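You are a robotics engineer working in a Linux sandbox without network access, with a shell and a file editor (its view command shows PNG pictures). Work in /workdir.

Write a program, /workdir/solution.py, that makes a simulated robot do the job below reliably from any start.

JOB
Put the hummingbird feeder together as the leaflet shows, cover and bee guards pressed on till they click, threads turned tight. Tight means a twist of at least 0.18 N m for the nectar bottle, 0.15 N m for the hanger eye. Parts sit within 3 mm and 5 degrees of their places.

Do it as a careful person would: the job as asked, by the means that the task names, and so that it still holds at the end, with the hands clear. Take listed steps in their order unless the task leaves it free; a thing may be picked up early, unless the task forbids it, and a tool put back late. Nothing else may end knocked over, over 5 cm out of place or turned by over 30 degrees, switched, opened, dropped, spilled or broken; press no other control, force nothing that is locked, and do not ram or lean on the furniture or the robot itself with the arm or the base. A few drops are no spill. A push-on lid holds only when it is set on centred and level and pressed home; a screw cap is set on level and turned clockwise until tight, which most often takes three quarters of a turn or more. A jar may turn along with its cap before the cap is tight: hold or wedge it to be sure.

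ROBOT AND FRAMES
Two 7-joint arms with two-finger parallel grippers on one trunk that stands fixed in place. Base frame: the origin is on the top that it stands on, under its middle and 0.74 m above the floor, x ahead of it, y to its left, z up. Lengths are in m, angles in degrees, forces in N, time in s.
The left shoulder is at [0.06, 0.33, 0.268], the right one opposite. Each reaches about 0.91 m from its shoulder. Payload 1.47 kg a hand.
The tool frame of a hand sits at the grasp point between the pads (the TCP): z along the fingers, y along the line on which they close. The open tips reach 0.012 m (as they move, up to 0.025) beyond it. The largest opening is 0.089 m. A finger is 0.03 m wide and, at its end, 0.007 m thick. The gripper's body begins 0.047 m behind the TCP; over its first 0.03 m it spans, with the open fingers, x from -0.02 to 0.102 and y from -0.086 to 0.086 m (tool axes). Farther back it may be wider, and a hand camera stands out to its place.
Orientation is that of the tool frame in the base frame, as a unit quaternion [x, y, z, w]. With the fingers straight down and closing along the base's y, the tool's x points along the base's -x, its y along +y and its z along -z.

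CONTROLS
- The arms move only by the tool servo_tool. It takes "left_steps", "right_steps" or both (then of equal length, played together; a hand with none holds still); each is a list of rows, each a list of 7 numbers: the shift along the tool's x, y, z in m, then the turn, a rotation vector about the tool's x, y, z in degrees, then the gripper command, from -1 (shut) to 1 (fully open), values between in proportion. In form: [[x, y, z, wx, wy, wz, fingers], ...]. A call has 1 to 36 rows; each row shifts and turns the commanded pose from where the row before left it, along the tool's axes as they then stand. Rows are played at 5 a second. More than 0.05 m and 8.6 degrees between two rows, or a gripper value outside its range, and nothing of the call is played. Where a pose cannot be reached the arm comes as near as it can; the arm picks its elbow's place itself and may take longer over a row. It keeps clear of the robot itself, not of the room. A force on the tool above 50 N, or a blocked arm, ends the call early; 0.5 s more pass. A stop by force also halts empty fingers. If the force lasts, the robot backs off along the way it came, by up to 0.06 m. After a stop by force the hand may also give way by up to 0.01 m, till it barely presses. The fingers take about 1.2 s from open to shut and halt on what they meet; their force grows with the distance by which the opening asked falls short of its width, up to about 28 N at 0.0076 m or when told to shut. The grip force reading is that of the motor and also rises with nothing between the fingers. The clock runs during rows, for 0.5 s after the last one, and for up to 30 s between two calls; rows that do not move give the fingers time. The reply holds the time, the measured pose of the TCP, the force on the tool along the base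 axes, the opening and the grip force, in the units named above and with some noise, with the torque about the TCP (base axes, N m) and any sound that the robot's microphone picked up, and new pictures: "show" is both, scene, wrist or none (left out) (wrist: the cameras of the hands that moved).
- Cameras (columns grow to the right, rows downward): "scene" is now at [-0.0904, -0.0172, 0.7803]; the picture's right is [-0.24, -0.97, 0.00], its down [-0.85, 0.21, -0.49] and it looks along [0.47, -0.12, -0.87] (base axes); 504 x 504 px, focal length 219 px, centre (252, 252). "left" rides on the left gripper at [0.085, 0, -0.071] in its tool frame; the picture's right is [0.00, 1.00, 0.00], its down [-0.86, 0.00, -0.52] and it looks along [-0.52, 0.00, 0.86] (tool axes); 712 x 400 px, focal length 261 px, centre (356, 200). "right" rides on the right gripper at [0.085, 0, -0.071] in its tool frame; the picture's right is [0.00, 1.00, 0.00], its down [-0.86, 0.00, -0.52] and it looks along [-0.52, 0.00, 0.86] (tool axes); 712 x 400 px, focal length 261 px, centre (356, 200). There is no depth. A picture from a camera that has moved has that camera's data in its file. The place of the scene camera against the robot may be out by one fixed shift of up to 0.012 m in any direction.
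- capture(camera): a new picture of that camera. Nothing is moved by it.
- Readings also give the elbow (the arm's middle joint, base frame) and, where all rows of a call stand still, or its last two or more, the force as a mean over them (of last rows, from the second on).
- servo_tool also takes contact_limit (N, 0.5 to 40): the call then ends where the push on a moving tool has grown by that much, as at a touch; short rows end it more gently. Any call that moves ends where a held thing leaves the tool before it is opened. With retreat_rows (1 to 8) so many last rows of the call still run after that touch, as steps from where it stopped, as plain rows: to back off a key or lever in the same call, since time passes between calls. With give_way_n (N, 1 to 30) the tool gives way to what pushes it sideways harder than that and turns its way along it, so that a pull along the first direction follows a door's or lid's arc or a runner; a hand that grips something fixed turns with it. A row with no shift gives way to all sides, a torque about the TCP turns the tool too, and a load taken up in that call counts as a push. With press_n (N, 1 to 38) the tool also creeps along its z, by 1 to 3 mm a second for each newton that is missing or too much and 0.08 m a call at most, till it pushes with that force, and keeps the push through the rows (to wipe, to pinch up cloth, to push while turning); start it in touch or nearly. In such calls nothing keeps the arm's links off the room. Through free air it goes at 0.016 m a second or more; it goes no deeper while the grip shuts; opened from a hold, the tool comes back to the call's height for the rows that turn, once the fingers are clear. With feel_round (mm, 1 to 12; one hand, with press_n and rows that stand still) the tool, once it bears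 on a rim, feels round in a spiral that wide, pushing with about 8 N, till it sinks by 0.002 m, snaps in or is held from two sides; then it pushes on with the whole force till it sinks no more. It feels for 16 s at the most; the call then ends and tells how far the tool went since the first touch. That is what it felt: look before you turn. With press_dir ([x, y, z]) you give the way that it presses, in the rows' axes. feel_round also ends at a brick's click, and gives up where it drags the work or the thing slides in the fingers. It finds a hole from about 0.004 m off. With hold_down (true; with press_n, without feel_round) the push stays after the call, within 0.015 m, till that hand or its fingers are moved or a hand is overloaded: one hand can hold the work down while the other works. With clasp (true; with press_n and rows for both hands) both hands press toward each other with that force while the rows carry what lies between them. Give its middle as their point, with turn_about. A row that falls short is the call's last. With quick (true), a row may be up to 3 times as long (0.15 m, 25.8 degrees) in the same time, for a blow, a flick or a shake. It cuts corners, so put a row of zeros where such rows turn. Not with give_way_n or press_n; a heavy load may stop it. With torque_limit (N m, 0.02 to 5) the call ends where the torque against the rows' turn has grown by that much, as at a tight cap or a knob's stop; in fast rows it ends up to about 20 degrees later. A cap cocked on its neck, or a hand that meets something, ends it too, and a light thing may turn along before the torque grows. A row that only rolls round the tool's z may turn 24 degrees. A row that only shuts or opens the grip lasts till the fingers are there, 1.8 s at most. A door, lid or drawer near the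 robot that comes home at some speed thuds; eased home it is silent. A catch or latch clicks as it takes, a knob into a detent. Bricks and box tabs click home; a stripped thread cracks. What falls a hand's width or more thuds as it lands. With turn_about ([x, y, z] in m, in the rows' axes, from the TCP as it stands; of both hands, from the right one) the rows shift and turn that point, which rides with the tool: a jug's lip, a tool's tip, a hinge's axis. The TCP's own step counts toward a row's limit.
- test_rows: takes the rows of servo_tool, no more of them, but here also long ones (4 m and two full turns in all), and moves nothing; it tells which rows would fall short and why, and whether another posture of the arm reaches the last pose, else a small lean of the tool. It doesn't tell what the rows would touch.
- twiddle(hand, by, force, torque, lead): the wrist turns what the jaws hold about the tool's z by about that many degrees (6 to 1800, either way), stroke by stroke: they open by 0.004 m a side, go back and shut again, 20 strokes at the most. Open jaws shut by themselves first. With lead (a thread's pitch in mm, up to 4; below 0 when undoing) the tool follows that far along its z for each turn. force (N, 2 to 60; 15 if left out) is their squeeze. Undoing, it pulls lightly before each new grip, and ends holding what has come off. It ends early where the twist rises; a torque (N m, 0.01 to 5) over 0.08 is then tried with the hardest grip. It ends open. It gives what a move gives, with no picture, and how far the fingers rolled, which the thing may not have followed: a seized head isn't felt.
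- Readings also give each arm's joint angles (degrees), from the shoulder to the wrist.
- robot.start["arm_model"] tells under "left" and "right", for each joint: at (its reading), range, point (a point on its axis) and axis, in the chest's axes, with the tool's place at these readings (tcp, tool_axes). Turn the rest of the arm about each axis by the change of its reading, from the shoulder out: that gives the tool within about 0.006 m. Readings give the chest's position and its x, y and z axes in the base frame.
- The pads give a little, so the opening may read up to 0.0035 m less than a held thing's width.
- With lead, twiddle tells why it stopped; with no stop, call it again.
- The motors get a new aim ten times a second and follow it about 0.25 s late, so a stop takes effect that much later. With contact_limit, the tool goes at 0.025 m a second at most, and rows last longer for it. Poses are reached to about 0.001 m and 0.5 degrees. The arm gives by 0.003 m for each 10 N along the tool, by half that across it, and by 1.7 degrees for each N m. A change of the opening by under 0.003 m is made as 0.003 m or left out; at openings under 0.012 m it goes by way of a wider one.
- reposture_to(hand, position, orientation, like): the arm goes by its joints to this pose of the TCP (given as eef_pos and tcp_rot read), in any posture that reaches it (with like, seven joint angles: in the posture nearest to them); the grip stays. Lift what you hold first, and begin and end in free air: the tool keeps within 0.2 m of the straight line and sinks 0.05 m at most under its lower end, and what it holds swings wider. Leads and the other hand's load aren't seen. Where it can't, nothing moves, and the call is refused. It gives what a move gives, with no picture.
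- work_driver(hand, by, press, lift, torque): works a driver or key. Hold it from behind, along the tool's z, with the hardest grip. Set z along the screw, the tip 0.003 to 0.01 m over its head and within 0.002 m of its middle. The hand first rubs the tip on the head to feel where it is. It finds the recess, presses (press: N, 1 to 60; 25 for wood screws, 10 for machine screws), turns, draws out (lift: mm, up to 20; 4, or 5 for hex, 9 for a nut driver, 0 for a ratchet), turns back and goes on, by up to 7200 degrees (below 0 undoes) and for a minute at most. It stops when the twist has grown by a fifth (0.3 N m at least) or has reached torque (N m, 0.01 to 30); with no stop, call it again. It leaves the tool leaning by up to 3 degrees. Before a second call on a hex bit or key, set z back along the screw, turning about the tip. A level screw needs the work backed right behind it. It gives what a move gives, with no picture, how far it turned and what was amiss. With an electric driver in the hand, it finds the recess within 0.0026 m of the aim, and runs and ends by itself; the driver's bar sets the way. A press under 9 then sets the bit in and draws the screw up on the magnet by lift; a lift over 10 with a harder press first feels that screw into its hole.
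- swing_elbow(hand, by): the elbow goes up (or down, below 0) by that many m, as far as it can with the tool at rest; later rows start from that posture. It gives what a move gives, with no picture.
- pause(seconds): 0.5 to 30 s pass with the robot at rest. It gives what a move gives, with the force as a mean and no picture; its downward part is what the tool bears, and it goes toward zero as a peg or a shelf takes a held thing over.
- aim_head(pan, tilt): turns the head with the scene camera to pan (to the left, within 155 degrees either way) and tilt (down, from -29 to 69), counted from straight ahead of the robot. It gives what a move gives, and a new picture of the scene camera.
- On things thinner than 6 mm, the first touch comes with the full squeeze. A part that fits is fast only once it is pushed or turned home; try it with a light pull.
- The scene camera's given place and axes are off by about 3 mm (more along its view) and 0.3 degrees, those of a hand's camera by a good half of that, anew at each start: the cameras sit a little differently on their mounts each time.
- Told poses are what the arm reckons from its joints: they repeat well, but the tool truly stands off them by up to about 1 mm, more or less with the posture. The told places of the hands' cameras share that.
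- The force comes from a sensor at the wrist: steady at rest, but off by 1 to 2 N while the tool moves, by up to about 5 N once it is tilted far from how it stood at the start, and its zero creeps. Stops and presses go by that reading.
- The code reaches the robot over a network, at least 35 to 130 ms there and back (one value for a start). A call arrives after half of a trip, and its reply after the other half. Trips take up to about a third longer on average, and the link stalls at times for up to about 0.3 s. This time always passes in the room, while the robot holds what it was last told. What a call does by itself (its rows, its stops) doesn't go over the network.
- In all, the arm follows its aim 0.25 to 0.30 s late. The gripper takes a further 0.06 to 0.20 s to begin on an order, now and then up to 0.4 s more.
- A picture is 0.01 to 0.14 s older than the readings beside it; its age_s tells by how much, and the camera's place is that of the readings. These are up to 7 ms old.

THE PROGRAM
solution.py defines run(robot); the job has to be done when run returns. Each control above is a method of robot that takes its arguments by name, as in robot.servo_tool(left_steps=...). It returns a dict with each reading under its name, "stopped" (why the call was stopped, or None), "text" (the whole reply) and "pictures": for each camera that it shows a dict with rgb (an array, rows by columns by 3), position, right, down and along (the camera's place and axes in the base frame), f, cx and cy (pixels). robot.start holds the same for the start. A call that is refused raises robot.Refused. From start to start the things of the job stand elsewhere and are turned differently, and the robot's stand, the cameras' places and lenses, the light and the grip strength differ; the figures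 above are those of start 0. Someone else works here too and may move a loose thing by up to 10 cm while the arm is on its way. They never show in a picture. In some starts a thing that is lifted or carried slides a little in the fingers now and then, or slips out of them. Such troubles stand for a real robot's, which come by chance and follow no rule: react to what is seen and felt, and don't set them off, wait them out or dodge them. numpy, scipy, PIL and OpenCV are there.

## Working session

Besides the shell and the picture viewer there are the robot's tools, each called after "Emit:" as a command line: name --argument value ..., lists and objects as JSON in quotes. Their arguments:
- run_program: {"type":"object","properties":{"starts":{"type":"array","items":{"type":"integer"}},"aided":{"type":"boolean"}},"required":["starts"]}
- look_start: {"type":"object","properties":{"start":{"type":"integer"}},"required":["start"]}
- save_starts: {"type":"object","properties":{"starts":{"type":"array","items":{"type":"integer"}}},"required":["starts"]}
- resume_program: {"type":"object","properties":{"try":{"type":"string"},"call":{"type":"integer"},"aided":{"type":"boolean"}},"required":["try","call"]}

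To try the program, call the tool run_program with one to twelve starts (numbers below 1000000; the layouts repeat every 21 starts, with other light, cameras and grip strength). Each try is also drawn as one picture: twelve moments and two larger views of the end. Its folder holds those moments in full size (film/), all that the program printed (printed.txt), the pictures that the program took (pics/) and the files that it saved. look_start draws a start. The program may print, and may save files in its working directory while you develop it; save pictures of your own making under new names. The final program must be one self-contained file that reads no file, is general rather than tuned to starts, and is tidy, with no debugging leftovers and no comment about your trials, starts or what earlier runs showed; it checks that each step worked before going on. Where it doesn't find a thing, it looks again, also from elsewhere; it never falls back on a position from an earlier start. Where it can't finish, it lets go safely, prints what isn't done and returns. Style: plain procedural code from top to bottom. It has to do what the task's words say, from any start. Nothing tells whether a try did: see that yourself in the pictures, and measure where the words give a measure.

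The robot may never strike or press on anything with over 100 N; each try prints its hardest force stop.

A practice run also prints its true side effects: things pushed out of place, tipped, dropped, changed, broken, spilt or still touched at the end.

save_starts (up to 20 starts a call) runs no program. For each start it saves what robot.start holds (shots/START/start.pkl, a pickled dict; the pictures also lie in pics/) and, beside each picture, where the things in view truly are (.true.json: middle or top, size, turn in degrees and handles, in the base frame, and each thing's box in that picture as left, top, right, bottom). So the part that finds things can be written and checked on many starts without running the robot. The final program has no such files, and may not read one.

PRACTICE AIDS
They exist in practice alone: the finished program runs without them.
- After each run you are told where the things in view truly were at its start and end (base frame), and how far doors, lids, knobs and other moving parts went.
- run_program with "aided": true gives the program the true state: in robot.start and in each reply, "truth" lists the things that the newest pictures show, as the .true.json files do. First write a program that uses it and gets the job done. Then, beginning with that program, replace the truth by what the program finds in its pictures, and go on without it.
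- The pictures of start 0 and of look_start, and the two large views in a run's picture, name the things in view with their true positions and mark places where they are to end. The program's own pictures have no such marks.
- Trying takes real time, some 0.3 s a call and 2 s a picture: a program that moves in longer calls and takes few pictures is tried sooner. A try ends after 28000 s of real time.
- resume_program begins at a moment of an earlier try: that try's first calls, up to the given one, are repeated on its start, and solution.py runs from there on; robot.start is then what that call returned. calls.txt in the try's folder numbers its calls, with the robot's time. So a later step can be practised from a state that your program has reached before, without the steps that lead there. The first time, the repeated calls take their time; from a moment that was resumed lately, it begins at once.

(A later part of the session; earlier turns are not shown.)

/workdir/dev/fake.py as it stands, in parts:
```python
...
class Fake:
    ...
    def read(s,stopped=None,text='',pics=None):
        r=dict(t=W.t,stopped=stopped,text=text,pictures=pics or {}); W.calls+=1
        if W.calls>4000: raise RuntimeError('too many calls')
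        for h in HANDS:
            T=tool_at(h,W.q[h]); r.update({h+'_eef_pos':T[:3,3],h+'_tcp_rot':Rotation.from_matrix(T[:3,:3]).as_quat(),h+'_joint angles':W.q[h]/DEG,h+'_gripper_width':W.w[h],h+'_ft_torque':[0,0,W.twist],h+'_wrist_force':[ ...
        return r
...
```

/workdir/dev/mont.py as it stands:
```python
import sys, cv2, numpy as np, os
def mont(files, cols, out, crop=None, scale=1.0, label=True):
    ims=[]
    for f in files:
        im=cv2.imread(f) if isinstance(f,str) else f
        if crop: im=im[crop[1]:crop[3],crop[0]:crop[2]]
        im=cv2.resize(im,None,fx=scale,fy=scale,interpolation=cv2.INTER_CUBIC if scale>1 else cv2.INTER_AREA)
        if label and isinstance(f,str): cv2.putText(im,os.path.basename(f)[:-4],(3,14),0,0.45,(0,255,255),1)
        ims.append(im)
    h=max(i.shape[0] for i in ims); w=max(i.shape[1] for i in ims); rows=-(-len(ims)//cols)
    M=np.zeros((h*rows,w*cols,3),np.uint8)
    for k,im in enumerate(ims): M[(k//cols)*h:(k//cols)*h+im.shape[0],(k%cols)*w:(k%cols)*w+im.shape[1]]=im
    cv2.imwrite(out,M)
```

View /workdir/tmp/m.png

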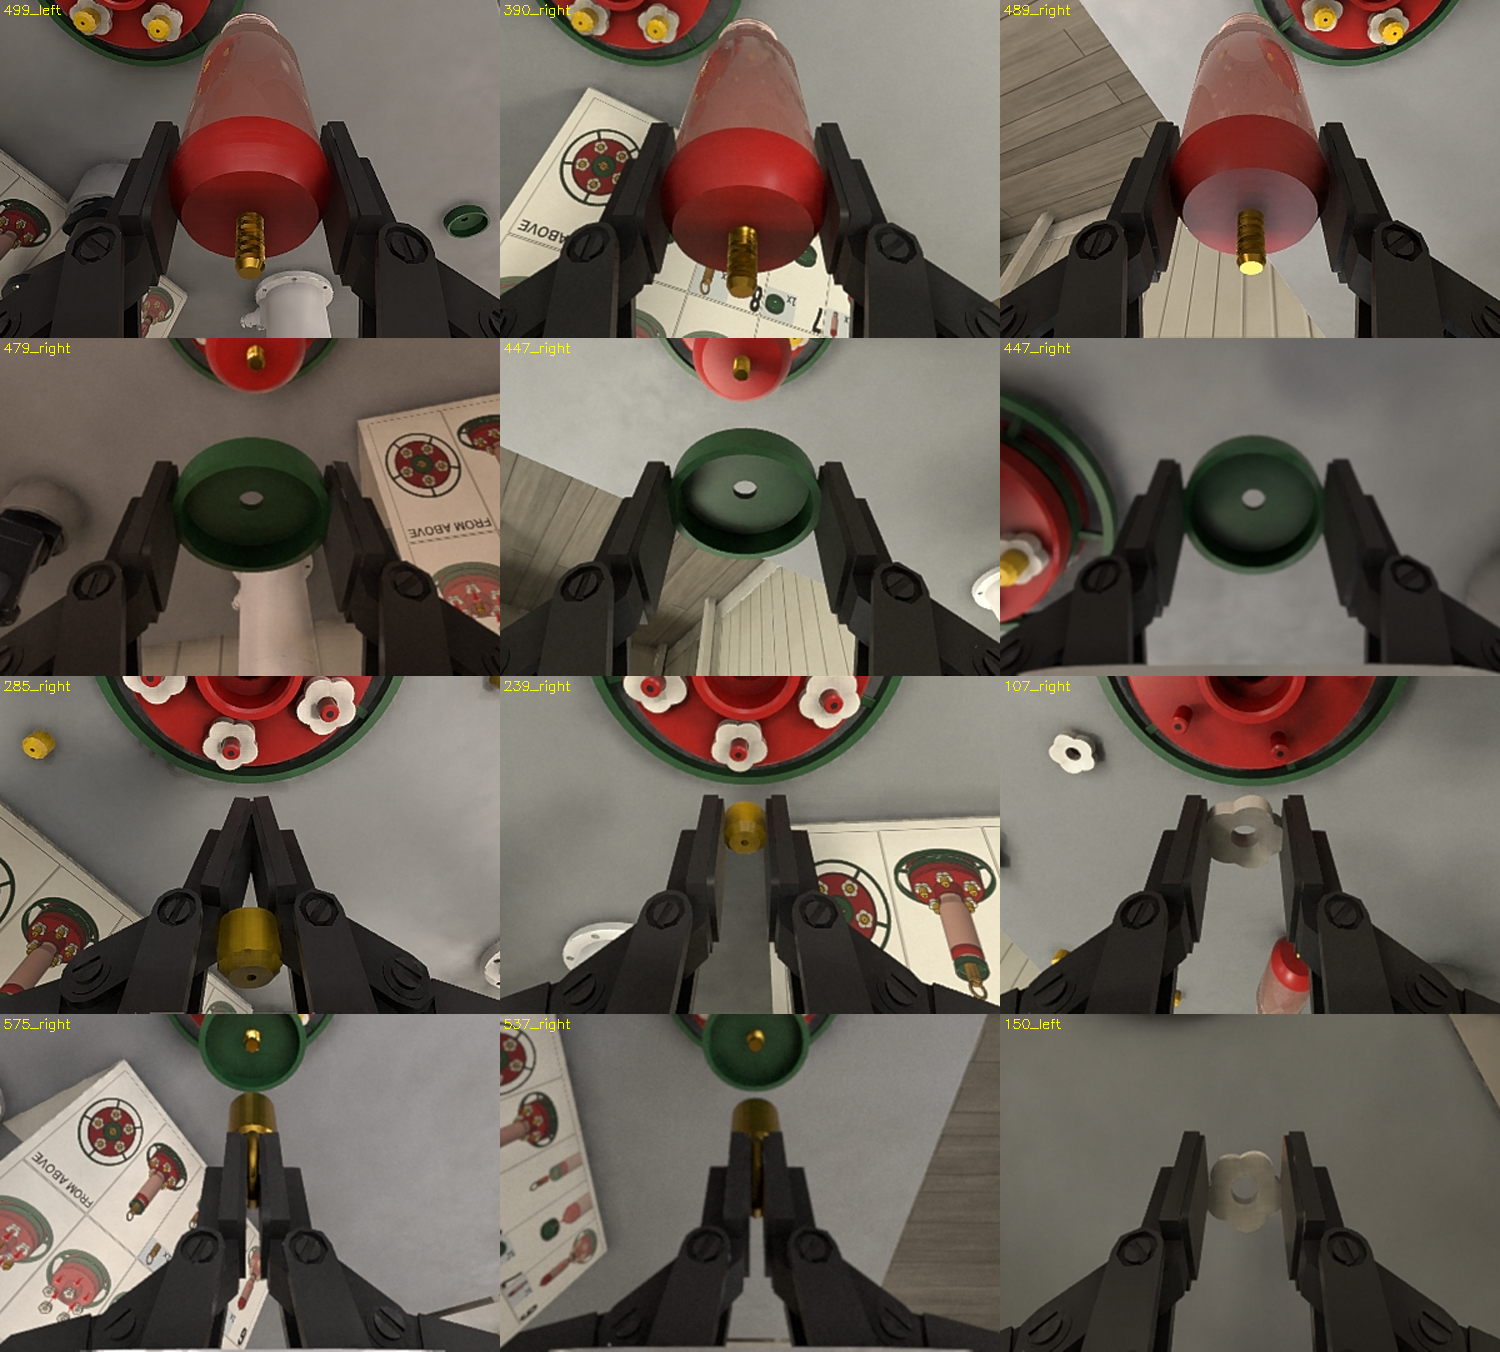

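```bash
cd /workdir
cat > tmp/a.py <<'E'
exec(open('/workdir/dev/load.py').read())
import re
np.set_printoptions(precision=1,suppress=True,linewidth=200)
for r in sorted(glob.glob('/workdir/runs/022*')):
    C=pickle.load(open(r+'/calls.pkl','rb')); prev=None
    for n,k,o in C:
        if n=='reposture_to':
            h=k['hand']; q=np.array(o[h+'_joint angles']); d=q-k['like']
            if np.abs(d).max()>4: print(r[-8:],o['t'],h,'from',np.array(prev[h+'_joint angles']),'like',np.array(k['like']),'diff',d,o['stopped'])
        prev=o
E
python tmp/a.py | cut -c1-230 | sed 's/  */ /g'; grep -h REFUSED runs/022*/log.txt | cut -c1-260; grep -l "pick_up \(ring\|basin\).*lean [-1-9]" tmp/fake/?.txt tmp/fake/1?.txt tmp/fake/20.txt runs/*/log.txt; cat dev/load.py | head -30
```

```text
start100 33.7 right from [-68.3 -14.3 -1.4 91.4 -0.2 103.1 130.2] like [-70. -14.5 0. 91.6 0. 102.9 20. ] diff [ 5.5 0. -4.4 -0.1 -1. 0.1 1.2] None
start100 37.7 right from [-64.5 -14.5 -4.3 91.5 -1. 103. 21.3] like [-70. -14.5 0. 91.6 0. 102.9 -90. ] diff [ 6.1 -0.1 -4.7 0.1 -1.2 0. 1. ] None
start100 93.8 left from [ 25.7 -14.6 1.8 91.8 0.4 102.8 89.5] like [ 70. 8.4 0. 66. 0. 105.6 50. ] diff [-4.2 -0.2 4.8 0.3 -0.7 -0.2 0.3] None
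start100 110.7 right from [ -80.1 -53.8 -2.1 136. -1.4 97.7 -137.5] like [ -84. 0.7 0. 94.5 0. 84.8 -137.5] diff [ 4.3 0.1 -4.3 -0.1 -0.1 0.1 -0.2] None
start100 204.8 left from [ 66.5 -14.4 2.8 91.5 0.6 103. 49.4] like [ 70. -30.5 0. 104.3 0. 106.1 50. ] diff [-4.6 -0.2 2.8 0.2 1.4 -0. -1.8] None
start100 282.1 left from [ 66.9 -14.5 2.6 91.6 0.4 102.9 49.6] like [ 70. -30.5 0. 104.3 0. 106.1 50. ] diff [-4.3 -0.2 2.6 0.1 1.2 0.1 -1.6] None
start100 357.5 left from [ 66.9 -14.5 2.4 91.6 0.7 102.9 49.4] like [ 70. -30.5 0. 104.3 0. 106.1 50. ] diff [-4.3 -0.3 2.5 0.3 1.4 -0.1 -1.6] None
start100 429.8 left from [ 66.9 -14.6 2.5 91.8 0.5 102.8 49.6] like [ 70. -30.5 0. 104.3 0. 106.1 50. ] diff [-4.3 -0.3 2.5 0.2 1.3 -0.1 -1.7] None
start100 434.0 left from [ 65.7 -30.6 2.5 104.3 1.2 106.2 48.4] like [ 70. -30.5 0. 104.3 0. 106.1 50. ] diff [-4.3 -0.1 2.5 -0. 1.2 0.1 -1.6] None
start100 443.8 right from [-57.2 -30.5 0.7 104.4 0.4 106.1 -50.7] like [-70. 8.4 0. 66. 0. 105.6 -50.7] diff [ 4.4 0.1 -5.2 0. 0.8 -0.1 -0.6] None
start100 445.4 left from [ 65.7 -30.5 2.5 104.2 1.2 106.2 48.3] like [ 84. 8.4 0. 66. 0. 105.6 50. ] diff [-6.1 0.4 7.5 -0.5 -1.4 0.4 1.1] None
start100 459.2 left from [ 81.3 -14.4 2.2 91.4 0.4 103. 49.7] like [ 84. 8.4 0. 66. 0. 105.6 50. ] diff [-3.6 0.4 4.3 -0.5 -0.8 0.3 0.7] None
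start100 464.5 right from [-56.6 8.5 0.7 66. 0.1 105.5 -50. ] like [-70. 8.4 0. 66. 0. 105.6 -50. ] diff [ 6. -0. -6.8 0.1 1. 0. -0.5] None
start100 485.8 right from [-64.2 8.6 -6.9 65.9 1. 105.6 -50.7] like [-70. 8.4 0. 66. 0. 105.6 -50. ] diff [ 5.8 0.2 -6.9 -0.1 1. 0. -0.7] None
start100 561.7 left from [ 66.4 -30.5 2.1 104.3 1.1 106.2 48.6] like [ 70. -14.5 0. 91.6 0. 102.9 50. ] diff [-4.9 0.1 3.8 -0.1 1. 0.1 -0.8] None
start100 601.3 right from [-55.8 -14.4 0. 91.5 -0.2 102.9 -50. ] like [-70. 8.4 0. 66. 0. 105.6 -50. ] diff [ 7.8 0.3 -9.5 -0.2 1.7 0.1 -1.1] None
start100 602.9 left from [ 66.6 -30.4 2. 104.2 1. 106.3 48.7] like [ 84. 8.4 0. 66. 0. 105.6 50. ] diff [-5.6 0.1 6.7 0. -1. 0.1 0.9] None
start100 607.3 right from [-62.1 8.6 -9.5 65.9 1.7 105.6 -51.1] like [-70. 8.4 0. 66. 0. 105.6 -50. ] diff [ 7.9 0.2 -9.5 -0.1 1.7 0. -1.1] None
start100 616.7 left from [ 81. -14.5 2.4 91.6 0.4 102.8 49.4] like [ 84. 8.4 0. 66. 0. 105.6 50. ] diff [-3.8 0.1 4.6 -0.2 -0.9 0. 0.5] None
start100 621.0 right from [-62.1 8.6 -9.5 65.9 1.7 105.6 -51.1] like [-70. 8.4 0. 66. 0. 105.6 -50. ] diff [ 7.9 0.2 -9.5 -0.1 1.7 0. -1.1] None
start100 641.5 right from [-62.1 8.6 -9.5 66. 1.6 105.6 -51.1] like [-70. 8.4 0. 66. 0. 105.6 -50. ] diff [ 7.9 0.2 -9.5 0. 1.6 0. -1.1] None
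start100 733.9 left from [ 67. -14.3 2.2 91.4 0.7 103.1 49.3] like [ 70. -30.5 0. 104.3 0. 106.1 50. ] diff [-4.2 -0.1 2.3 0.1 1.4 -0. -1.8] None
start100 742.5 left from [ 65.8 -30.4 2.3 104.3 1.4 106.3 48.2] like [ 70. -30.5 0. 104.3 0. 106.1 50. ] diff [-4.2 0.1 2.3 -0. 1.4 0.2 -1.8] None
start100 802.4 left from [ 66.8 -14.6 2.5 91.6 0.6 102.9 49.4] like [ 70. -30.5 0. 104.3 0. 106.1 50. ] diff [-4.4 -0.3 2.6 0.2 1.4 -0.1 -1.8] None
start100 812.9 left from [ 65.6 -30.6 2.6 104.4 1.3 106.1 48.2] like [ 70. -30.5 0. 104.3 0. 106.1 50. ] diff [-4.4 -0.1 2.6 0.1 1.3 -0. -1.8] None
start100 826.7 right from [-55.5 -14.4 -0.4 91.4 -0.1 103.1 -50.2] like [-70. 8.4 0. 66. 0. 105.6 -50.2] diff [ 8.1 0.1 -9.6 0. 1.4 -0.1 -1.1] None
start100 829.2 left from [ 40. -30.5 1.2 104.4 0.8 106.2 49. ] like [ 84. 8.4 0. 66. 0. 105.6 50. ] diff [-8.7 0.3 10.1 -0.4 -1.4 0.4 0.7] None
start100 839.1 left from [ 75.3 8.8 10.2 65.7 -1.4 105.8 50.8] like [ 84. -14.5 0. 91.6 0. 102.9 50. ] diff [-4.4 -0.1 3.4 -0. 0.9 0. -0.7] None
start100 843.8 left from [ 79.5 -14.5 3.5 91.6 0.9 103. 49.3] like [ 84. 8.4 0. 66. 0. 105.6 50. ] diff [-5. 0.2 6. -0.2 -1. 0.2 0.8] None
start101 24.5 left from [ 26.8 -14.5 1. 91.7 0.3 102.9 -20. ] like [ 28. -14.5 0. 91.6 0. 102.9 90. ] diff [-4.6 0.1 3.7 -0.2 0.8 0.2 -0.8] None
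start101 30.8 right from [ 28.3 -14.4 -0.3 91.6 0.1 102.9 -130.2] like [ 28. -14.5 0. 91.6 0. 102.9 -20. ] diff [-4.3 0. 3.4 -0.1 0.9 0. -0.9] None
start101 450.6 left from [ 23.2 -14.5 3.8 91.5 0.9 103.1 89.1] like [126. -43.6 0. 111.6 0. 112.1 89.1] diff [-6.5 -0.3 2.9 0.1 1.9 0. -3.7] None
start101 472.9 right from [ 81.2 19.8 1.8 113. -0.9 47.2 65.4] like [ 43. -4.5 -4.2 138.7 -0.6 45.9 121.5] diff [ 5.5 -0.3 -5.6 0.2 -0.6 -0.1 0.5] None
start101 541.0 right from [ 80.6 -28.4 -8.3 130.2 -3.4 73.9 113.3] like [119.7 -43.4 -2.8 113.1 -0.9 101.9 112.8] diff [-6.8 -0.3 3.1 0.2 2.6 -0.2 -3.5] None
start101 543.0 right from [112.9 -43.7 0.3 113.3 1.7 101.7 109.3] like [140. -30.5 0. 104.3 0. 106.1 112.8] diff [-5.4 -0.1 3.1 -0. 1.5 0.1 -2.3] None
start101 571.2 right from [ 69.3 -18.4 3. 87.9 -12. 78.3 86.3] like [ 7.9 -0.6 4.1 117.8 0.1 62.9 72. ] diff [ 5.9 -0.3 -5.8 0.4 -0.1 -0.3 0. ] None
start101 586.0 right from [ 5.9 2.4 3.9 119.1 -0.1 58.6 69.8] like [ 36. -3.7 -12.6 122.6 -1. 61. -67.5] diff [-4.3 0.2 4.2 -0.2 0.2 0.1 0. ] None
start101 748.8 left from [ 30.4 42.7 21.1 81.6 15.9 35.6 122.1] like [ 28. 0.9 0. 110.6 0. 68.5 122.1] diff [-6.1 -0.4 6.1 0.6 0.1 -0.8 0.1] None
start101 751.5 right from [ 38.6 -30.5 2. 104.3 1.1 106.2 97.1] like [ 6.3 3. 4. 129.7 -0.3 47.3 10.5] diff [ 5.2 0.2 -5.3 -0.2 0.3 0.2 -0.2] None
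start102 45.6 right from [ 12.5 -14.5 1.1 91.7 0.3 102.9 89.6] like [-13. 1.8 20. 126.7 -0.8 51.6 25.5] diff [ 8.7 0.2 -8.7 -0.2 0.1 0.3 0.1] None
start102 57.8 right from [ -9.7 -2.1 5.7 135.5 0.4 46.7 11.7] like [ 41.3 -3.4 4.1 132.1 -0.3 51.2 52.5] diff [-11.3 -0.1 11.3 0. 1. -0.1 -0.8] None
start102 229.8 right from [ 3.2 33. -2.1 92.7 1.2 54.4 18.8] like [ 40.3 -4.6 -0.6 138.7 -0.1 46.1 102. ] diff [-7.2 0.1 7.3 -0.2 0.7 0.3 -0.5] None
start102 420.3 right from [ 74.8 -23.3 1. 124.4 -0.1 78.8 101.4] like [112. -43.6 0. 111.6 0. 112.1 101. ] diff [-6.3 -0.6 2.7 0.2 1.9 -0.2 -3.6] None
start102 457.9 left from [ 57.8 25.3 -0.2 99.3 0. 55.6 115.3] like [ 74.4 -9.4 2.5 152.7 -17.2 80.6 148.5] diff [-5. -0.2 5.2 0.1 0.5 -0.2 -0.8] None
start102 485.3 left from [ 55.1 35. 5.2 72.2 26.6 107. 42.2] like [ 74.2 2.7 0.8 113.9 -0. 63.4 33. ] diff [-6.3 0.2 6.5 -0.4 -0.4 0.3 0.2] None
start102 568.5 left from [ 24.9 18.8 33. 98. -10.7 66.4 -106.7] like [ 0. 0.7 0. 94.5 0. 84.8 -106.7] diff [-7.8 -0.1 7.5 -0.2 0.3 0.2 -0.3] None
start102 600.8 right from [ 44.5 -33.3 13.2 158.3 0. 67.6 151. ] like [112. -30.5 0. 104.3 0. 106.1 137.5] diff [-6. -0.2 3.5 0.1 1.7 -0.1 -2.7] None
start102 674.5 right from [ 68.6 -14.8 0.4 111.9 1.5 81.9 118.5] like [ 32.3 1.2 -3.6 119.2 1. 58. 102.4] diff [ 5.5 0. -5.6 -0.1 0.3 0.4 -0.3] None
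start103 46.4 right from [ 25.4 -14.3 2. 91.4 0.4 103.1 89.7] like [ 2.5 0.7 2.5 127.9 -0. 51.4 45. ] diff [ 13. 0. -13. 0.1 0. 0. -0.1] None
start103 88.0 right from [ 38. 11.9 -5.4 126.3 0.8 41.3 100.5] like [ 61.1 -5.3 0.4 133.9 0. 51.4 115.5] diff [-8.8 -0.3 9. 0.2 0.8 -0.3 -0.2] None
start103 522.1 right from [110.6 -48.8 4.4 129.3 -0.4 107.7 -4.4] like [126. -38. 0. 128.3 0. 89.7 0. ] diff [-4.1 0.2 2.7 -0.1 1.6 0.2 -2. ] None
start103 524.5 left from [ -0.2 -14.3 0.2 91.4 -0.1 103.2 89.2] like [ 75.7 6.8 -0.7 108.9 0.1 64.3 15. ] diff [-5.5 0.2 5.7 -0.3 -0.6 0.3 0.3] None
start103 616.4 right from [121.9 -38. 2.7 128.3 1.7 89.7 -2.1] like [138.3 -66.3 2.3 123.1 -19.7 82. 21.4] diff [ 12.3 29.5 -0.1 -27.8 171.1 -167. -169.7] None
start103 621.2 left from [ 10.3 0.7 3.7 94.5 0. 84.8 -95.2] like [-14. 0.7 0. 94.5 0. 84.8 -95.2] diff [ 9.9 0.1 -10.1 -0.2 0.1 0.3 -0.1] None
start103 626.5 right from [ 108.7 -23.1 3.5 100. 114.6 -51.6 -113.2] like [ 71. -9.7 2.2 105.5 75.3 -19.1 -77.2] diff [-52.1 -1.7 42.4 -12.3 54.5 8.7 -48.3] None
start103 664.6 right from [ 39.1 -6.9 6.5 114.4 0.1 55.3 8.1] like [ 53.4 3.7 7.2 133.6 -1.1 42.7 13.5] diff [-8.1 0.3 8. -0.3 -0.6 0.2 0.3] None
start103 680.0 right from [ 44.1 0.5 16.4 131.7 -0.3 47.9 12.9] like [ 60.6 2.9 2.3 135.3 -0.2 41.8 69. ] diff [-14.9 0.3 14.9 -0.1 -1.2 0.1 1.1] None
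start103 735.3 right from [ 55.6 1.1 3. 138.2 11.7 72.5 -39.4] like [ 61. -5. -3.6 142.3 -5. 75.5 -6. ] diff [-7. 0. 7.1 -0. 0.4 0. -0.5] None
start104 25.0 left from [ 38.2 -14.4 3. 91.4 0.6 103. -20.6] like [ 42. -14.5 0. 91.6 0. 102.9 90. ] diff [-5. -0.1 4. 0.1 0.8 0. -0.9] None
start104 46.3 right from [-14. -14.5 0. 91.7 0. 102.9 -89.9] like [ -1.3 -6.7 4.8 136.2 0.7 50.5 -51. ] diff [-6.3 -0. 6.3 -0.2 0.7 0.2 -0.5] None
start104 91.8 right from [ 68.7 -28.3 2.3 130.9 0.6 62.6 -119.7] like [ 101.2 -52.5 0.8 115.9 0.3 87.2 -119.7] diff [ -45.5 25.9 18.1 -29.5 -159.3 -178.4 158.5] None
start104 97.8 left from [ 37. -14.6 4. 91.7 0.8 102.9 89. ] like [ 91.1 2.3 -8.4 125.3 0.4 52.5 64.5] diff [-15.6 0.1 15.9 -0.2 -1. 0.1 1. ] None
start104 142.3 right from [ 39. -14.2 15.5 92.3 -119.2 -57.3 50.5] like [ 25.2 -1.9 9.7 98.7 -79.6 -22.4 62.1] diff [-69.1 13.2 85.6 -15.1 -75. 10.5 65.6] None
start104 229.8 right from [ 31.2 -16.5 -5.2 152.8 -2.5 43.4 70.1] like [ 0. 0.9 0. 110.6 0. 68.5 70.1] diff [ 5.4 0.1 -5.6 -0.2 0.5 0.2 -0.4] None
start104 359.1 left from [ 68.9 8.3 1.3 66.2 -0.2 105.4 140.4] like [ 42. 8.4 0. 66. 0. 105.6 50. ] diff [ 4.6 0.2 -5.7 -0.2 1.2 0.1 -0.6] None
start104 367.4 left from [ 46.6 8.6 -5.7 65.8 1.1 105.7 49.5] like [ 42. 8.4 0. 66. 0. 105.6 50. ] diff [ 4.6 0.2 -5.7 -0.2 1.1 0.1 -0.5] None
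start104 388.4 left from [ 54.5 8.3 1.8 66.3 -0.3 105.3 50.2] like [ 70. 8.4 0. 66. 0. 105.6 50. ] diff [-7.8 -0. 9.3 0.2 -1.5 -0.2 1.2] None
start104 438.8 left from [ 55.7 8.7 0.5 65.7 -0.2 105.7 50.2] like [ 42. 8.4 0. 66. 0. 105.6 50. ] diff [ 4.9 -0.2 -5.6 0.3 0.8 -0.3 -0.5] None
start104 476.8 left from [ 66.7 -14.5 2.5 91.6 0.9 103. 49.2] like [ 70. -30.5 0. 104.3 0. 106.1 50. ] diff [-4.5 -0.1 2.6 0.1 1.4 0.1 -2. ] None
start104 523.3 left from [ 41.5 8.3 0.6 66.2 0. 105.5 50. ] like [ 56. 8.4 0. 66. 0. 105.6 50. ] diff [-6.6 0.1 7.8 0.1 -1. 0. 0.8] None
start104 546.5 left from [ 66.6 -14.7 2.6 91.8 0.7 102.7 49.3] like [ 70. -30.5 0. 104.3 0. 106.1 50. ] diff [-4.5 -0.4 2.7 0.4 1.4 -0.2 -1.9] None
start104 554.9 left from [ 65.5 -30.6 2.7 104.5 1.4 106. 48.1] like [ 70. -30.5 0. 104.3 0. 106.1 50. ] diff [-4.5 -0.1 2.7 0.2 1.4 -0.1 -1.9] None
start104 592.9 left from [ 41.6 8.6 0.6 65.6 -0.3 105.8 49.9] like [ 56. 8.4 0. 66. 0. 105.6 50. ] diff [-6.6 0.3 7.7 -0.2 -1.1 0.2 0.8] None
start104 619.2 left from [ 66.9 -14.4 2.5 91.5 0.6 103. 49.7] like [ 70. -30.5 0. 104.3 0. 106.1 50. ] diff [-4.3 -0.1 2.5 0.1 1.3 0.1 -1.5] None
start104 629.1 left from [ 65.7 -30.4 2.5 104.2 1.3 106.3 48.5] like [ 70. -30.5 0. 104.3 0. 106.1 50. ] diff [-4.3 0.1 2.5 -0.1 1.3 0.2 -1.5] None
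start104 670.7 left from [ 41.7 8. 0.3 66.7 0. 105.1 49.9] like [ 56. 8.4 0. 66. 0. 105.6 50. ] diff [-6.4 -0.2 7.5 0.4 -1. -0.2 0.7] None
start104 810.2 left from [ 44.3 8.3 -2.8 66.2 0.6 105.5 49.7] like [ 56. 8.4 0. 66. 0. 105.6 50. ] diff [-3.9 -0. 4.4 0.1 -0.6 -0.1 0.6] None
start104 844.2 left from [ 66.7 -14.6 2.5 91.7 0.9 102.8 49.3] like [ 70. -30.5 0. 104.3 0. 106.1 50. ] diff [-4.5 -0.2 2.6 0.2 1.4 -0.1 -1.9] None
start104 882.9 left from [ 41. 8.3 1.1 66.1 -0.1 105.6 50. ] like [ 56. 8.4 0. 66. 0. 105.6 50. ] diff [-6.9 -0.3 8.4 0.5 -1.5 -0.5 0.9] None
start104 916.8 left from [ 66.8 -14.5 2.5 91.5 0.6 103. 49.4] like [ 70. -30.5 0. 104.3 0. 106.1 50. ] diff [-4.3 -0.2 2.6 0.2 1.3 -0.1 -1.7] None
start104 993.7 left from [ 66.7 -14.6 2.6 91.7 0.7 102.9 49.4] like [ 70. -30.5 0. 104.3 0. 106.1 50. ] diff [-4.4 -0.2 2.6 0.2 1.4 -0. -1.8] None
start104 1064.3 left from [ 66.8 -14.6 2.4 91.7 0.6 102.8 49.2] like [ 70. -30.5 0. 104.3 0. 106.1 50. ] diff [-4.3 -0.3 2.5 0.2 1.4 -0.1 -1.9] None
start105 153.0 right from [ 61.4 -17.2 4.1 117.7 0.3 79.5 35.9] like [112. -43.6 0. 111.6 0. 112.1 0. ] diff [-4.1 0. 1.6 0. 1.4 0.1 -2.4] None
start105 269.2 right from [ 64.8 -14.9 2.7 114.6 0.8 80.5 143.2] like [112. -43.6 0. 111.6 0. 112.1 137.5] diff [-7. -0.5 3. 0.1 2.1 -0.1 -4.1] None
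start105 270.8 left from [ -0.2 -30.5 0.1 104.4 0.1 106.1 31.2] like [35.6 3.4 -0.3 95.9 0.3 80.7 5.8] diff [-4.7 0.1 4.8 -0.2 -0.2 0.1 0.2] None
start105 334.3 right from [ 55.2 -9.5 -32.2 139.9 59.7 9.7 65.8] like [ 46.9 -4.1 -23.8 135.9 29.6 27.9 53.5] diff [ 4.4 -0.1 -4.3 -0. -1.2 0.1 0.9] None
start105 335.8 right from [ 51.3 -4.2 -28.1 135.9 28.4 28. 54.4] like [ 37.3 1.5 -14. 131.9 0.3 46.4 40.5] diff [ 13. 0.1 -13.1 0.2 0.6 -0.2 -0.6] None
start105 370.0 right from [15.3 33.7 -1. 91.2 0.8 55.3 50. ] like [ 25.6 2.3 -1.9 130.7 0.3 47.2 48. ] diff [-5.2 0.2 5.2 -0.2 -0.4 0.2 0.3] None
start105 441.9 right from [ 15.3 8.2 -1.2 123.4 0.3 48.5 104.3] like [ 7.1 -6.4 0.4 148.8 0.1 37.6 97.5] diff [ 4.6 0.1 -4.6 -0. -0.8 0. 0.4] None
start105 699.2 right from [ 3.5 24.2 2.4 84.9 -1.1 70.9 -29.9] like [ 27. -3.8 -6.4 124.5 -0.5 59.2 -63. ] diff [-6.8 -0. 6.7 -0. 0.3 0.2 -0.5] None
start106 121.9 right from [ 28.3 -17.6 -12.1 159.2 -6.2 38.2 -9.4] like [28. 0.7 0. 94.5 0. 84.8 0. ] diff [ 4. -0.1 -4.1 0. 0.1 -0. -0.3] None
start106 293.8 left from [56.8 29. 3.5 95.1 -2. 56.1 21.8] like [ 73.4 -1.2 1.7 118.5 -1. 81.5 21.8] diff [-5.4 -0.1 5.5 0.2 0.1 -0.1 0.1] None
start106 371.2 left from [ 53.8 -30.4 1.4 104.2 0.5 106.3 20.9] like [ 67.5 -2.4 -1.6 144.4 -0.1 38. -42. ] diff [-4. 0.2 3.9 -0.2 0.2 0.4 -0.2] None
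start106 531.8 left from [ 63.9 -4. 11.5 146.6 5.3 83.4 166.6] like [ 53.5 2.8 18.6 126.3 8.5 70.1 152.4] diff [ 7.2 -0.2 -7.3 0. 0.3 -0.2 -0. ] None
start106 548.9 left from [ 24. 41.5 36.6 84. 21.8 34.3 109.9] like [ 28. 0.9 0. 110.6 0. 68.5 109.9] diff [-4.6 -0.2 4.4 0.2 0.1 -0.3 -0.1] None
start107 30.9 right from [ 42. -14.4 -0.1 91.5 0.1 102.9 -130.1] like [ 42. -14.5 0. 91.6 0. 102.9 -20. ] diff [-4.6 0. 3.6 -0. 0.9 0. -0.9] None
start107 34.8 right from [ 37.4 -14.5 3.6 91.6 0.9 102.9 -21. ] like [ 42. -14.5 0. 91.6 0. 102.9 90. ] diff [-5. 0. 4. -0. 1. 0. -1.1] None
start107 57.8 left from [ 16.5 16.8 4.5 111.3 -1.5 51.8 -82.2] like [ 28.6 -4.2 4. 132.9 0.7 51. -43.5] diff [-4.6 0.1 4.5 -0.2 0.4 0.4 -0.3] None
start107 164.1 right from [ 52.2 0. -1.3 135.8 0.2 44. 148.8] like [ 14. 0.7 0. 94.5 0. 84.8 137.5] diff [ 17.4 0.1 -17.8 -0.2 0.6 0.1 -0.5] None
start107 238.1 left from [ 43.2 0.3 -3.7 135.2 -0.2 44.6 85.2] like [ 0. 0.7 0. 94.5 0. 84.8 85.2] diff [ 21.5 -0.1 -21.6 0.1 0.2 -0. 0.1] None
start107 424.2 left from [ 7.4 7.3 -0.7 130.5 0.1 42.1 -83.3] like [ 37.6 -1.8 1.7 135.6 0.1 46.2 -108. ] diff [-15.1 0.1 15. -0.2 0.4 0.2 -0.4] None
start107 458.7 left from [ 65.7 -15.7 2.5 156. 1. 39.6 -148.7] like [ 40. 2.5 1.9 130.6 -0.2 46.8 -147. ] diff [ 10.8 -0.1 -10.7 0.2 0.5 -0. -0.5] None
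start107 543.7 right from [ 57.2 -7.1 10.3 135. -24.1 61.7 -42.6] like [ 61.9 -5.3 5.7 141.6 -41.4 68.4 -38.4] diff [-6.4 -0. 6.4 0.2 0.3 -0.6 -0.3] None
start107 544.9 right from [ 55.5 -5.3 12.1 141.8 -41.1 67.8 -38.7] like [ 64.3 -3.4 3.5 148.3 -58.5 75. -34.5] diff [-9.9 -0.1 9.7 0.1 0.3 -0.7 -0.3] None
start107 558.6 right from [ 53.4 -9.5 14.6 147.9 -55.5 76.8 -40.8] like [14. 0.7 0. 94.5 0. 84.8 0. ] diff [ 10.9 0.2 -11.1 -0.3 0.3 0.3 -0.3] None
start107 577.4 left from [ 56.6 18.6 2.6 97.9 -0.8 63.5 -120.7] like [ 48.9 -6.2 1.9 122.5 -0.1 63.7 -31.8] diff [ 5. 0.2 -4.8 -0.2 -0.7 0.2 0.4] None
start107 729.8 left from [ 92.9 9.8 -62.2 151.8 -21.8 81.4 151.4] like [ 91.2 -9.6 -26.1 151. -32.8 77.9 157.5] diff [-4. 0.4 3.8 -0.1 0.6 -0.3 -0.8] None
start107 747.4 left from [ 36.1 -28.4 -8.9 143. -74.9 23.3 97. ] like [ 3.7 2.5 -5.6 138.2 -109.6 -21.4 53.1] diff [ 5.9 -0.1 -6. 0.2 0.2 0. -0.1] None
_start96 23.7 left from [-81.9 -14.5 -1.6 91.7 -0.4 102.9 20.6] like [-84. -14.5 0. 91.6 0. 102.9 -90. ] diff [ 4.6 -0.1 -3.7 -0. -0.8 0. 0.9] None
_start96 238.9 right from [ 67.1 19.9 1.3 109.1 -0.3 51.1 73.2] like [ 28.3 -2.5 29.2 131.5 -61.9 9.2 9.4] diff [ 9.8 0.3 -9.7 -0.1 -0.3 0.4 -0.1] None
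_start96 252.1 left from [-108.4 8.3 -4. 66.3 0.6 105.5 -89.3] like [-140. 8.4 0. 66. 0. 105.6 -89.3] diff [ 3.6 -0.2 -4.2 0.3 0.7 -0.1 -0.6] None
_start96 256.4 right from [ 10.5 -11.7 50.1 140.2 -103.3 -19. -90.5] like [ 9.8 -0.8 48.6 134.5 -87.4 -8.5 -98.8] diff [ 1.1 0.9 -1. -1. -5.1 0.4 4.9] None
_start96 282.0 right from [ 66.5 28.3 5.8 96.4 -3.3 55.5 -138. ] like [ 86.4 -3.2 -22.6 129.9 69.7 4.3 -141.7] diff [-9.6 0.1 9.4 -0.1 0.9 0.5 -0.5] None
_start96 355.3 left from [-136.2 8.4 -4.4 66. 0.7 105.6 -90. ] like [ -80.3 -1. -2.9 109.5 0.1 71.5 -102.8] diff [-19. 0. 19. -0.1 0.3 0.2 -0.2] None
_start96 409.5 left from [ 53.1 -22. -13.4 155.9 88.8 10.5 -83.1] like [ 75.9 -23.9 -26.1 154.5 111.3 -10.5 -77.7] diff [-0.1 -0.2 0.7 1. -4.1 -0.1 4.7] None
_start96 464.8 left from [ 41.7 -11.7 11.6 147.5 -27.3 24.3 88.8] like [ 60.1 -6.4 -0.1 144.8 0.2 41.6 78. ] diff [-5.4 0.1 5.5 -0.1 1. 0.1 -0.7] None
_start96 478.2 left from [ 53.2 -10.8 6.8 142.5 1.9 48.4 76.7] like [28. 0.7 0. 94.5 0. 84.8 76.7] diff [ 7.2 -0.1 -7.3 0.1 0.2 -0.1 0. ] None
_start96 588.8 right from [ 79.1 -5.8 1.5 117.7 0.6 83.6 121.8] like [ 84. -30.5 0. 104.3 0. 106.1 121.9] diff [-5.1 -0. 3. -0. 1.5 0.1 -2. ] None
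_start96 703.9 right from [129.2 -43.6 -1.3 111.6 -1. 112.1 2.1] like [140. -30.5 0. 104.3 0. 106.1 2.1] diff [-5.3 0.1 3.2 -0.2 1.6 0.2 -2.2] None
_start96 729.2 left from [ 70.4 9.9 5.4 106.1 -1.2 98.3 -59. ] like [ 87.4 3.4 -2.1 116.2 -0. 60.4 -76.5] diff [-14.1 0.4 14.5 -0.5 -1.3 0.7 0.9] None
_start97 91.5 right from [115.2 -52.6 3.7 127. -28.3 114.3 -52.5] like [126. -38. 0. 128.3 0. 89.7 0. ] diff [-4.1 -0. 2.8 -0. 1.5 0. -1.8] None
_start97 166.0 right from [121.9 -38.1 2.8 128.4 1.6 89.6 -1.9] like [124.2 -37.4 2.4 143.2 -20. 116.1 6.1] diff [-4.3 -0.3 3.3 0.2 0.8 -0.8 -2. ] None
_start97 167.5 right from [119.9 -37.7 5.7 143.4 -19.2 115.3 4.1] like [111.7 -32.2 2. 154.7 -55.6 142.9 16.5] diff [-4.1 -0.2 3.4 0.3 -0.2 -1.7 -1.5] None
_start97 169.3 right from [107.6 -32.4 5.4 155. -55.8 141.2 15. ] like [ 56.4 3.5 1.1 119.5 -27.9 99.7 36. ] diff [ 5.3 0.1 -5.4 -0.1 0.2 -0. -0.2] None
_start97 250.9 right from [10. 49.8 -3.1 64.5 2.6 65.9 35.9] like [ 50.7 -2.8 -7.5 136.7 -0.5 46. 88.5] diff [-11.1 -0. 11.1 -0.1 1. 0.2 -0.8] None
_start97 277.6 left from [ 79.6 -43.6 2. 111.5 1.3 112.3 37.8] like [154. -43.6 0. 111.6 0. 112.1 40.1] diff [-6.3 -0.2 2.6 0. 2.1 -0.1 -3.8] None
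_start97 283.9 right from [121.3 -45.9 -2.8 93.5 11.1 115. 120.5] like [141.3 -20.1 -2.7 121.4 5.5 82. 136.2] diff [-5.9 0.3 5. -0.3 1.7 0.5 -1.8] None
_start97 292.8 right from [142. 37. -9.6 92. -14.8 91.6 155.3] like [168. -30.5 0. 104.3 0. 106.1 137.5] diff [-8.6 -0.3 5.1 0.2 2.6 0.1 -3.3] None
_start97 321.6 left from [ 23. 7.8 1. 131.8 -0.4 40.7 -137.8] like [ -1.7 -0.4 17.5 142.9 25.3 36. -94.5] diff [ 20. 0.1 -19.9 -0.1 -0.5 0. 0.4] None
_start97 358.9 right from [159.4 -30.7 5.1 104.4 2.6 106.2 134.2] like [122.8 -39.8 -17.3 115.6 2.2 118.9 117.1] diff [-7. 1.1 3.6 0.2 1.5 0.1 -4.2] None
_start97 389.7 right from [ 78.3 1.7 1.9 134.8 -33.7 78.5 52.5] like [ 81.4 -1.1 -3.5 134.6 -26.2 84.8 16.4] diff [-5.2 -0. 5.1 -0.1 0.1 0.1 -0. ] None
_start97 391.2 right from [ 76.2 -1.1 1.6 134.5 -26.1 84.9 16.4] like [ 80.7 -4. -5. 134.4 -18.7 91.2 -19.5] diff [-5.9 -0.1 5.7 0.2 0.4 -0.3 -0.4] None
_start98 163.5 right from [-4.5 35.9 -4.5 87.9 3.3 56.3 61.9] like [ 26.9 -9.1 -0.4 143.5 0.2 45.6 115.5] diff [-5.6 -0. 5.6 0.1 1.2 -0.1 -0.8] None
_start99 22.4 left from [ 39.7 -14.8 1.7 91.9 0.5 102.6 -130.7] like [ 42. -14.5 0. 91.6 0. 102.9 -20. ] diff [-4.6 0. 3.5 -0.1 1. 0.1 -1.1] None
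_start99 101.1 left from [ 38.1 -14.5 3. 91.6 0.9 103. 89. ] like [ 81.8 -4.7 0.7 133.3 0.1 51.4 28.5] diff [-6. 0. 6.1 -0.1 0.5 0.2 -0.5] None
_start99 115.3 right from [ 58.9 -38.5 -4.3 121.1 -3.9 52.8 -33.2] like [ 87.5 -63.3 7.4 87. -2.9 67.9 -32.6] diff [-74.3 8.4 -29.1 -5.7 81.5 37.7 -38.1] None
_start99 128.8 left from [113.4 -41. 13.8 144.7 8.8 98.7 3.6] like [131.4 -21. 2.5 128.5 10.7 77.2 -5. ] diff [-4.2 -0.2 3.6 -0. 1.2 0.1 -1.1] None
_start99 130.0 left from [127.2 -21.2 6.1 128.5 11.9 77.3 -6.1] like [146.7 -1. -6.7 112.1 13.2 55.9 -15.1] diff [-6. 0.2 6. -0.3 0.1 0.3 0. ] None
_start99 131.3 left from [140.7 -0.8 -0.7 111.8 13.3 56.2 -15.1] like [147.8 27.9 -29.3 99.6 15.9 56.8 -25.5] diff [-3.8 -0.9 4.6 0. -2.8 -0.4 1.5] None
_start99 144.3 left from [152.7 26.7 -35.8 96.9 17.4 62.1 -26.5] like [156.3 27.4 -40.4 98.2 19.8 61.7 -64.5] diff [-4.2 -1.6 5.4 0.3 -3.1 -0.8 2. ] None
_start99 155.3 right from [-53. -14.6 -2.3 91.7 -0.7 102.8 -70.2] like [-70. 0.7 0. 94.5 0. 84.8 -70.2] diff [ 11.5 0. -11.5 -0.1 0.2 0.1 0. ] None
_start99 158.6 left from [149.9 29.4 -31.9 100. 18.2 56. -63.9] like [156.1 1.4 -17.2 118.9 15.3 79.2 -54.1] diff [-4.6 -0.1 4.3 0.1 0. 0. -0.2] None
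_start99 488.5 left from [ 99.8 -29.6 -2.8 111.9 0. 98.2 7.7] like [112. -43.6 0. 111.6 0. 112.1 7.6] diff [-4.1 -0.2 1.7 0. 1.3 0. -2.4] None
_start99 518.0 right from [ -13.5 15.3 1.9 115.8 34.8 80.7 -141.5] like [ -5.6 2.9 9.6 138.1 -0.8 39. -91.5] diff [ 7.2 -0.1 -7.3 -0. 0.5 0.2 -0.4] None
_start99 570.3 left from [107.8 -43.7 1.7 111.6 1.4 112.2 5.3] like [ 56. 8.4 0. 66. 0. 105.6 50. ] diff [ 5.3 0.1 -6.1 0. 0.8 0. -0.5] None
_start99 578.6 left from [ 61.2 8.6 -6.1 65.8 0.8 105.7 49.4] like [ 56. 8.4 0. 66. 0. 105.6 50. ] diff [ 5.2 0.2 -6.1 -0.2 0.8 0.1 -0.6] None
_start99 609.2 left from [ 68.6 8.5 1.6 65.9 -0.2 105.6 50.2] like [ 84. 8.4 0. 66. 0. 105.6 50. ] diff [-7.7 0.3 9.4 -0.3 -1.7 0.2 1.3] None
_start99 618.4 left from [ 76.1 8.7 9.3 65.7 -1.3 105.8 51.1] like [ 84. 8.4 0. 66. 0. 105.6 50. ] diff [-7.9 0.3 9.3 -0.3 -1.3 0.2 1.1] None
_start99 658.4 left from [ 41.9 8.3 -0.1 66.2 0.2 105.5 49.7] like [ 56. 8.4 0. 66. 0. 105.6 50. ] diff [-5.9 0.2 7.3 -0.2 -1.5 0.1 1.1] None
_start99 680.1 left from [ 66.9 -14.4 2.4 91.5 0.6 103.1 49.2] like [ 70. -30.5 0. 104.3 0. 106.1 50. ] diff [-4.3 -0.1 2.5 0.1 1.4 0.1 -1.9] None
_start99 806.7 right from [ 0.3 -14.5 -0.2 91.6 -0.1 102.9 -50. ] like [ 14. 8.4 0. 66. 0. 105.6 -50. ] diff [-6.3 -0. 7.4 0. -1.1 0.1 0.9] None
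_start99 815.6 right from [ 7.7 8.5 7.4 66. -1.1 105.7 -48.9] like [-14. 8.4 0. 66. 0. 105.6 -50. ] diff [ 5. 0.3 -6. -0.4 0.9 0.3 -0.5] None
_start99 856.1 left from [ 41.8 8.2 0.2 66.4 0. 105.2 50. ] like [ 56. 8.4 0. 66. 0. 105.6 50. ] diff [-6.3 -0. 7.4 0.1 -1.2 0. 0.7] None
_start99 918.1 left from [ 84.9 -30.6 -0.4 104.5 -0.5 106. 50.5] like [ 42. 8.4 0. 66. 0. 105.6 50. ] diff [ 5.6 -0.1 -6.6 0.2 0.9 -0.2 -0.9] None
_start99 942.9 left from [ 55.3 8.5 0.8 65.9 -0.1 105.6 50.1] like [ 70. 8.4 0. 66. 0. 105.6 50. ] diff [-6.9 -0. 8.4 0.2 -1.5 -0.1 1.2] None
_start99 951.6 left from [ 63. 8.6 8.3 65.8 -1.2 105.7 51.1] like [ 84. 8.4 0. 66. 0. 105.6 50. ] diff [-4.5 0.1 5.4 -0.1 -1. 0. 0.4] None
_start99 960.0 left from [ 79.5 8.5 5.5 65.9 -1. 105.6 50.6] like [ 84. 8.4 0. 66. 0. 105.6 50. ] diff [-4.5 0.1 5.5 -0.1 -1. 0. 0.6] None
_start99 997.4 left from [ 41.5 8.5 0.8 65.9 -0.3 105.7 50.1] like [ 56. 8.4 0. 66. 0. 105.6 50. ] diff [-6.7 0.1 7.9 0. -1.2 0.1 0.7] None
_start99 1058.8 left from [ 65.9 -30.5 2.4 104.3 1.2 106.3 48.2] like [ 42. 8.4 0. 66. 0. 105.6 50. ] diff [ 3.7 -0. -4.6 0.1 0.8 0. -0.8] None
_start99 1065.4 left from [ 45.8 8.3 -4.6 66.2 0.7 105.4 49.7] like [ 42. 8.4 0. 66. 0. 105.6 50. ] diff [ 3.8 -0.1 -4.6 0.2 0.7 -0.2 -0.3] None
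_start99 1202.0 left from [ 44.6 8.4 -2.8 66.1 0.2 105.5 49.8] like [ 56. 8.4 0. 66. 0. 105.6 50. ] diff [-3.8 -0. 4.4 0.1 -0.7 -0.1 0.5] None
_start99 1267.7 left from [ 41.7 8.4 0.3 66. 0.2 105.6 49.8] like [ 56. 8.4 0. 66. 0. 105.6 50. ] diff [-6.3 -0.2 7.5 0.4 -1.3 -0.4 0.8] None
_start99 1335.2 left from [ 43.3 8.1 -1.5 66.4 0.1 105.2 49.6] like [ 56. 8.4 0. 66. 0. 105.6 50. ] diff [-4.8 -0.1 5.9 0.3 -1.1 -0.2 0.8] None
 450.6 c317 p50 REFUSED it found no way there; nothing moved [34.4,-0.7,0.8,134.6,0.3,45.9,-14.6] [85.9,19.,-0.3,116.,0.1,45.,67.5]
 452.3 c319 p50 REFUSED it found no way there; nothing moved [58.5,9.2,2.,125.3,-0.2,45.3,26.8] [85.9,19.,-0.3,116.,0.1,45.,67.5]
 453.6 c321 p50 REFUSED it found no way there; nothing moved [70.3,14.2,2.9,120.5,-0.7,45.2,47.5] [85.9,19.,-0.3,116.,0.1,45.,67.5]
 456.6 c326 p51 REFUSED it found no way there; nothing moved [70.1,14.,2.9,120.8,-0.6,45.,47.4] [85.9,19.,-0.3,116.,0.1,45.,67.5]
 457.7 c328 p51 REFUSED it found no way there; nothing moved [74.7,16.6,4.7,118.2,-1.6,45.2,58.6] [85.9,19.,-0.3,116.,0.1,45.,67.5]
 458.6 c330 p51 REFUSED it found no way there; nothing moved [77.1,17.9,5.5,117.,-2.1,45.2,64.2] [85.9,19.,-0.3,116.,0.1,45.,67.5]
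 621.2 c417 p60 REFUSED it found no way there; nothing moved [150.7,-36.8,2.2,95.3,151.4,-85.,-148.3] [71.,-9.7,2.2,105.5,75.3,-19.1,-77.2]
 621.2 c418 p60 REFUSED it found no way there; nothing moved [150.7,-36.8,2.2,95.3,151.4,-85.,-148.3] [110.9,-23.2,2.2,100.4,113.3,-52.,-112.7]
 328.1 c217 p37 REFUSED it found no way there; nothing moved [73.6,-19.6,-52.,147.2,120.7,-26.3,89.3] [66.1,-15.3,-43.4,144.,88.2,-9.,79.6]
 330.5 c220 p37 REFUSED it found no way there; nothing moved [63.2,-14.6,-40.8,143.6,90.2,-8.,78.1] [56.5,-9.7,-33.6,140.,58.9,9.5,66.6]
 725.2 c480 p64 REFUSED it found no way there; nothing moved [98.4,39.1,-102.6,152.9,17.9,84.,141.6] [94.2,10.6,-63.5,151.8,-21.4,81.2,150.9]
 253.9 c180 p32 REFUSED it found no way there; nothing moved [10.,-34.2,54.4,152.9,-131.,-40.9,-77.7] [9.,10.2,47.2,128.7,-71.6,2.,-107.1]
 255.3 c182 p32 REFUSED it found no way there; nothing moved [10.5,-11.7,50.1,140.2,-103.3,-19.,-90.5] [9.,10.2,47.2,128.7,-71.6,2.,-107.1]
 294.7 c213 p35 REFUSED it found no way there; nothing moved [99.3,-15.8,-39.1,145.3,105.5,-19.2,-118.] [89.9,-1.8,-25.4,134.4,61.9,8.2,-82.7]
 407.0 c294 p44 REFUSED it found no way there; nothing moved [34.6,-20.6,-4.6,157.2,68.2,30.1,-90.9] [75.9,-23.9,-26.1,154.5,111.3,-10.5,-77.7]
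 454.5 c327 p47 REFUSED it found no way there; nothing moved [-4.1,-26.9,36.9,154.1,-128.3,-26.1,131.8] [-14.7,-33.,38.9,157.6,-154.4,-52.3,142.5]
 455.6 c329 p47 REFUSED it found no way there; nothing moved [-9.,-30.,37.5,156.,-141.3,-39.,137.2] [-14.7,-33.,38.9,157.6,-154.4,-52.3,142.5]
 456.5 c331 p47 REFUSED it found no way there; nothing moved [-14.4,-32.7,39.7,157.1,-146.2,-46.5,137.5] [-14.7,-33.,38.9,157.6,-154.4,-52.3,142.5]
 459.6 c334 p47 REFUSED it found no way there; nothing moved [6.8,-25.,29.,153.6,-100.3,-19.6,118.] [31.,-16.7,15.5,149.6,-57.5,8.4,101.2]
tmp/fake/3.txt
runs/019_start87/log.txt
runs/022_start100/log.txt
import glob, sys
sys.path.insert(0,'/workdir/dev')
for _f in sorted(glob.glob('/workdir/src/[0-9]*.py')): exec(compile(open(_f).read(),_f,'exec'))
from data import TRUTH, views as rawviews
from mont import mont
import time, pickle
np.set_printoptions(precision=3,suppress=True,linewidth=170)
def blank():
    S.mount={h:CAMERA_MOUNT for h in HANDS}; S.log=lambda *a: None; S.shifts=0; S.setbacks=0; S.random=np.random.default_rng(0); S.last_hand='right'; S.mountings={h:[] for h in HANDS}; S.cells=level_grid(np.zeros(3),1.2,0.025).reshape(-1,3); S.seen=np.zeros(len(S.cells),bool); S.leaflet=None; S.things=[]; S.mounted=[]; S.held=None
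    S.table=np.array([[1,0,0.3],[0,1,0.25],[-1,0,0.15],[0,-1,0.25]]); S.table_colour={c:np.full(3,120.) for c in ('scene',)+HANDS}
def getviews(L,idx):
    out=[]; V=rawviews(L)
    for i in idx:
        c,r,t=V[i]; S.reading=r; out.append(read_view(c['name'],c))
    return out
def world(L):
    ROOM=pickle.load(open('/workdir/tmp/room.pkl','rb')); blank(); S.table,S.leaflet=ROOM[L]; S.reading=rawviews(L)[8][1]
    for t in TRUTH[L]:
        k=t['kind']; y=t['yaw']*DEG
        if k=='leaflet': S.leaflet=upright(np.r_[t['p'][:2],0],y); continue
        T=lying(k,t['p'],y-(np.pi/2 if k=='eye' else np.pi)) if k in('eye','bottle') else upright(np.r_[t['p'][:2],0],y+{'flower':54,'ring':90,'cover':90}.get(k,0)*DEG)
        S.things.append(SimpleNamespace(kind=k,pose=T,trust=100,misses=0))
    S.cells=S.cells[inside_table(S.cells)>0.01]; S.seen=np.ones(len(S.cells),bool)
    S.upright={h:upright_postures(h) for h in HANDS}
```

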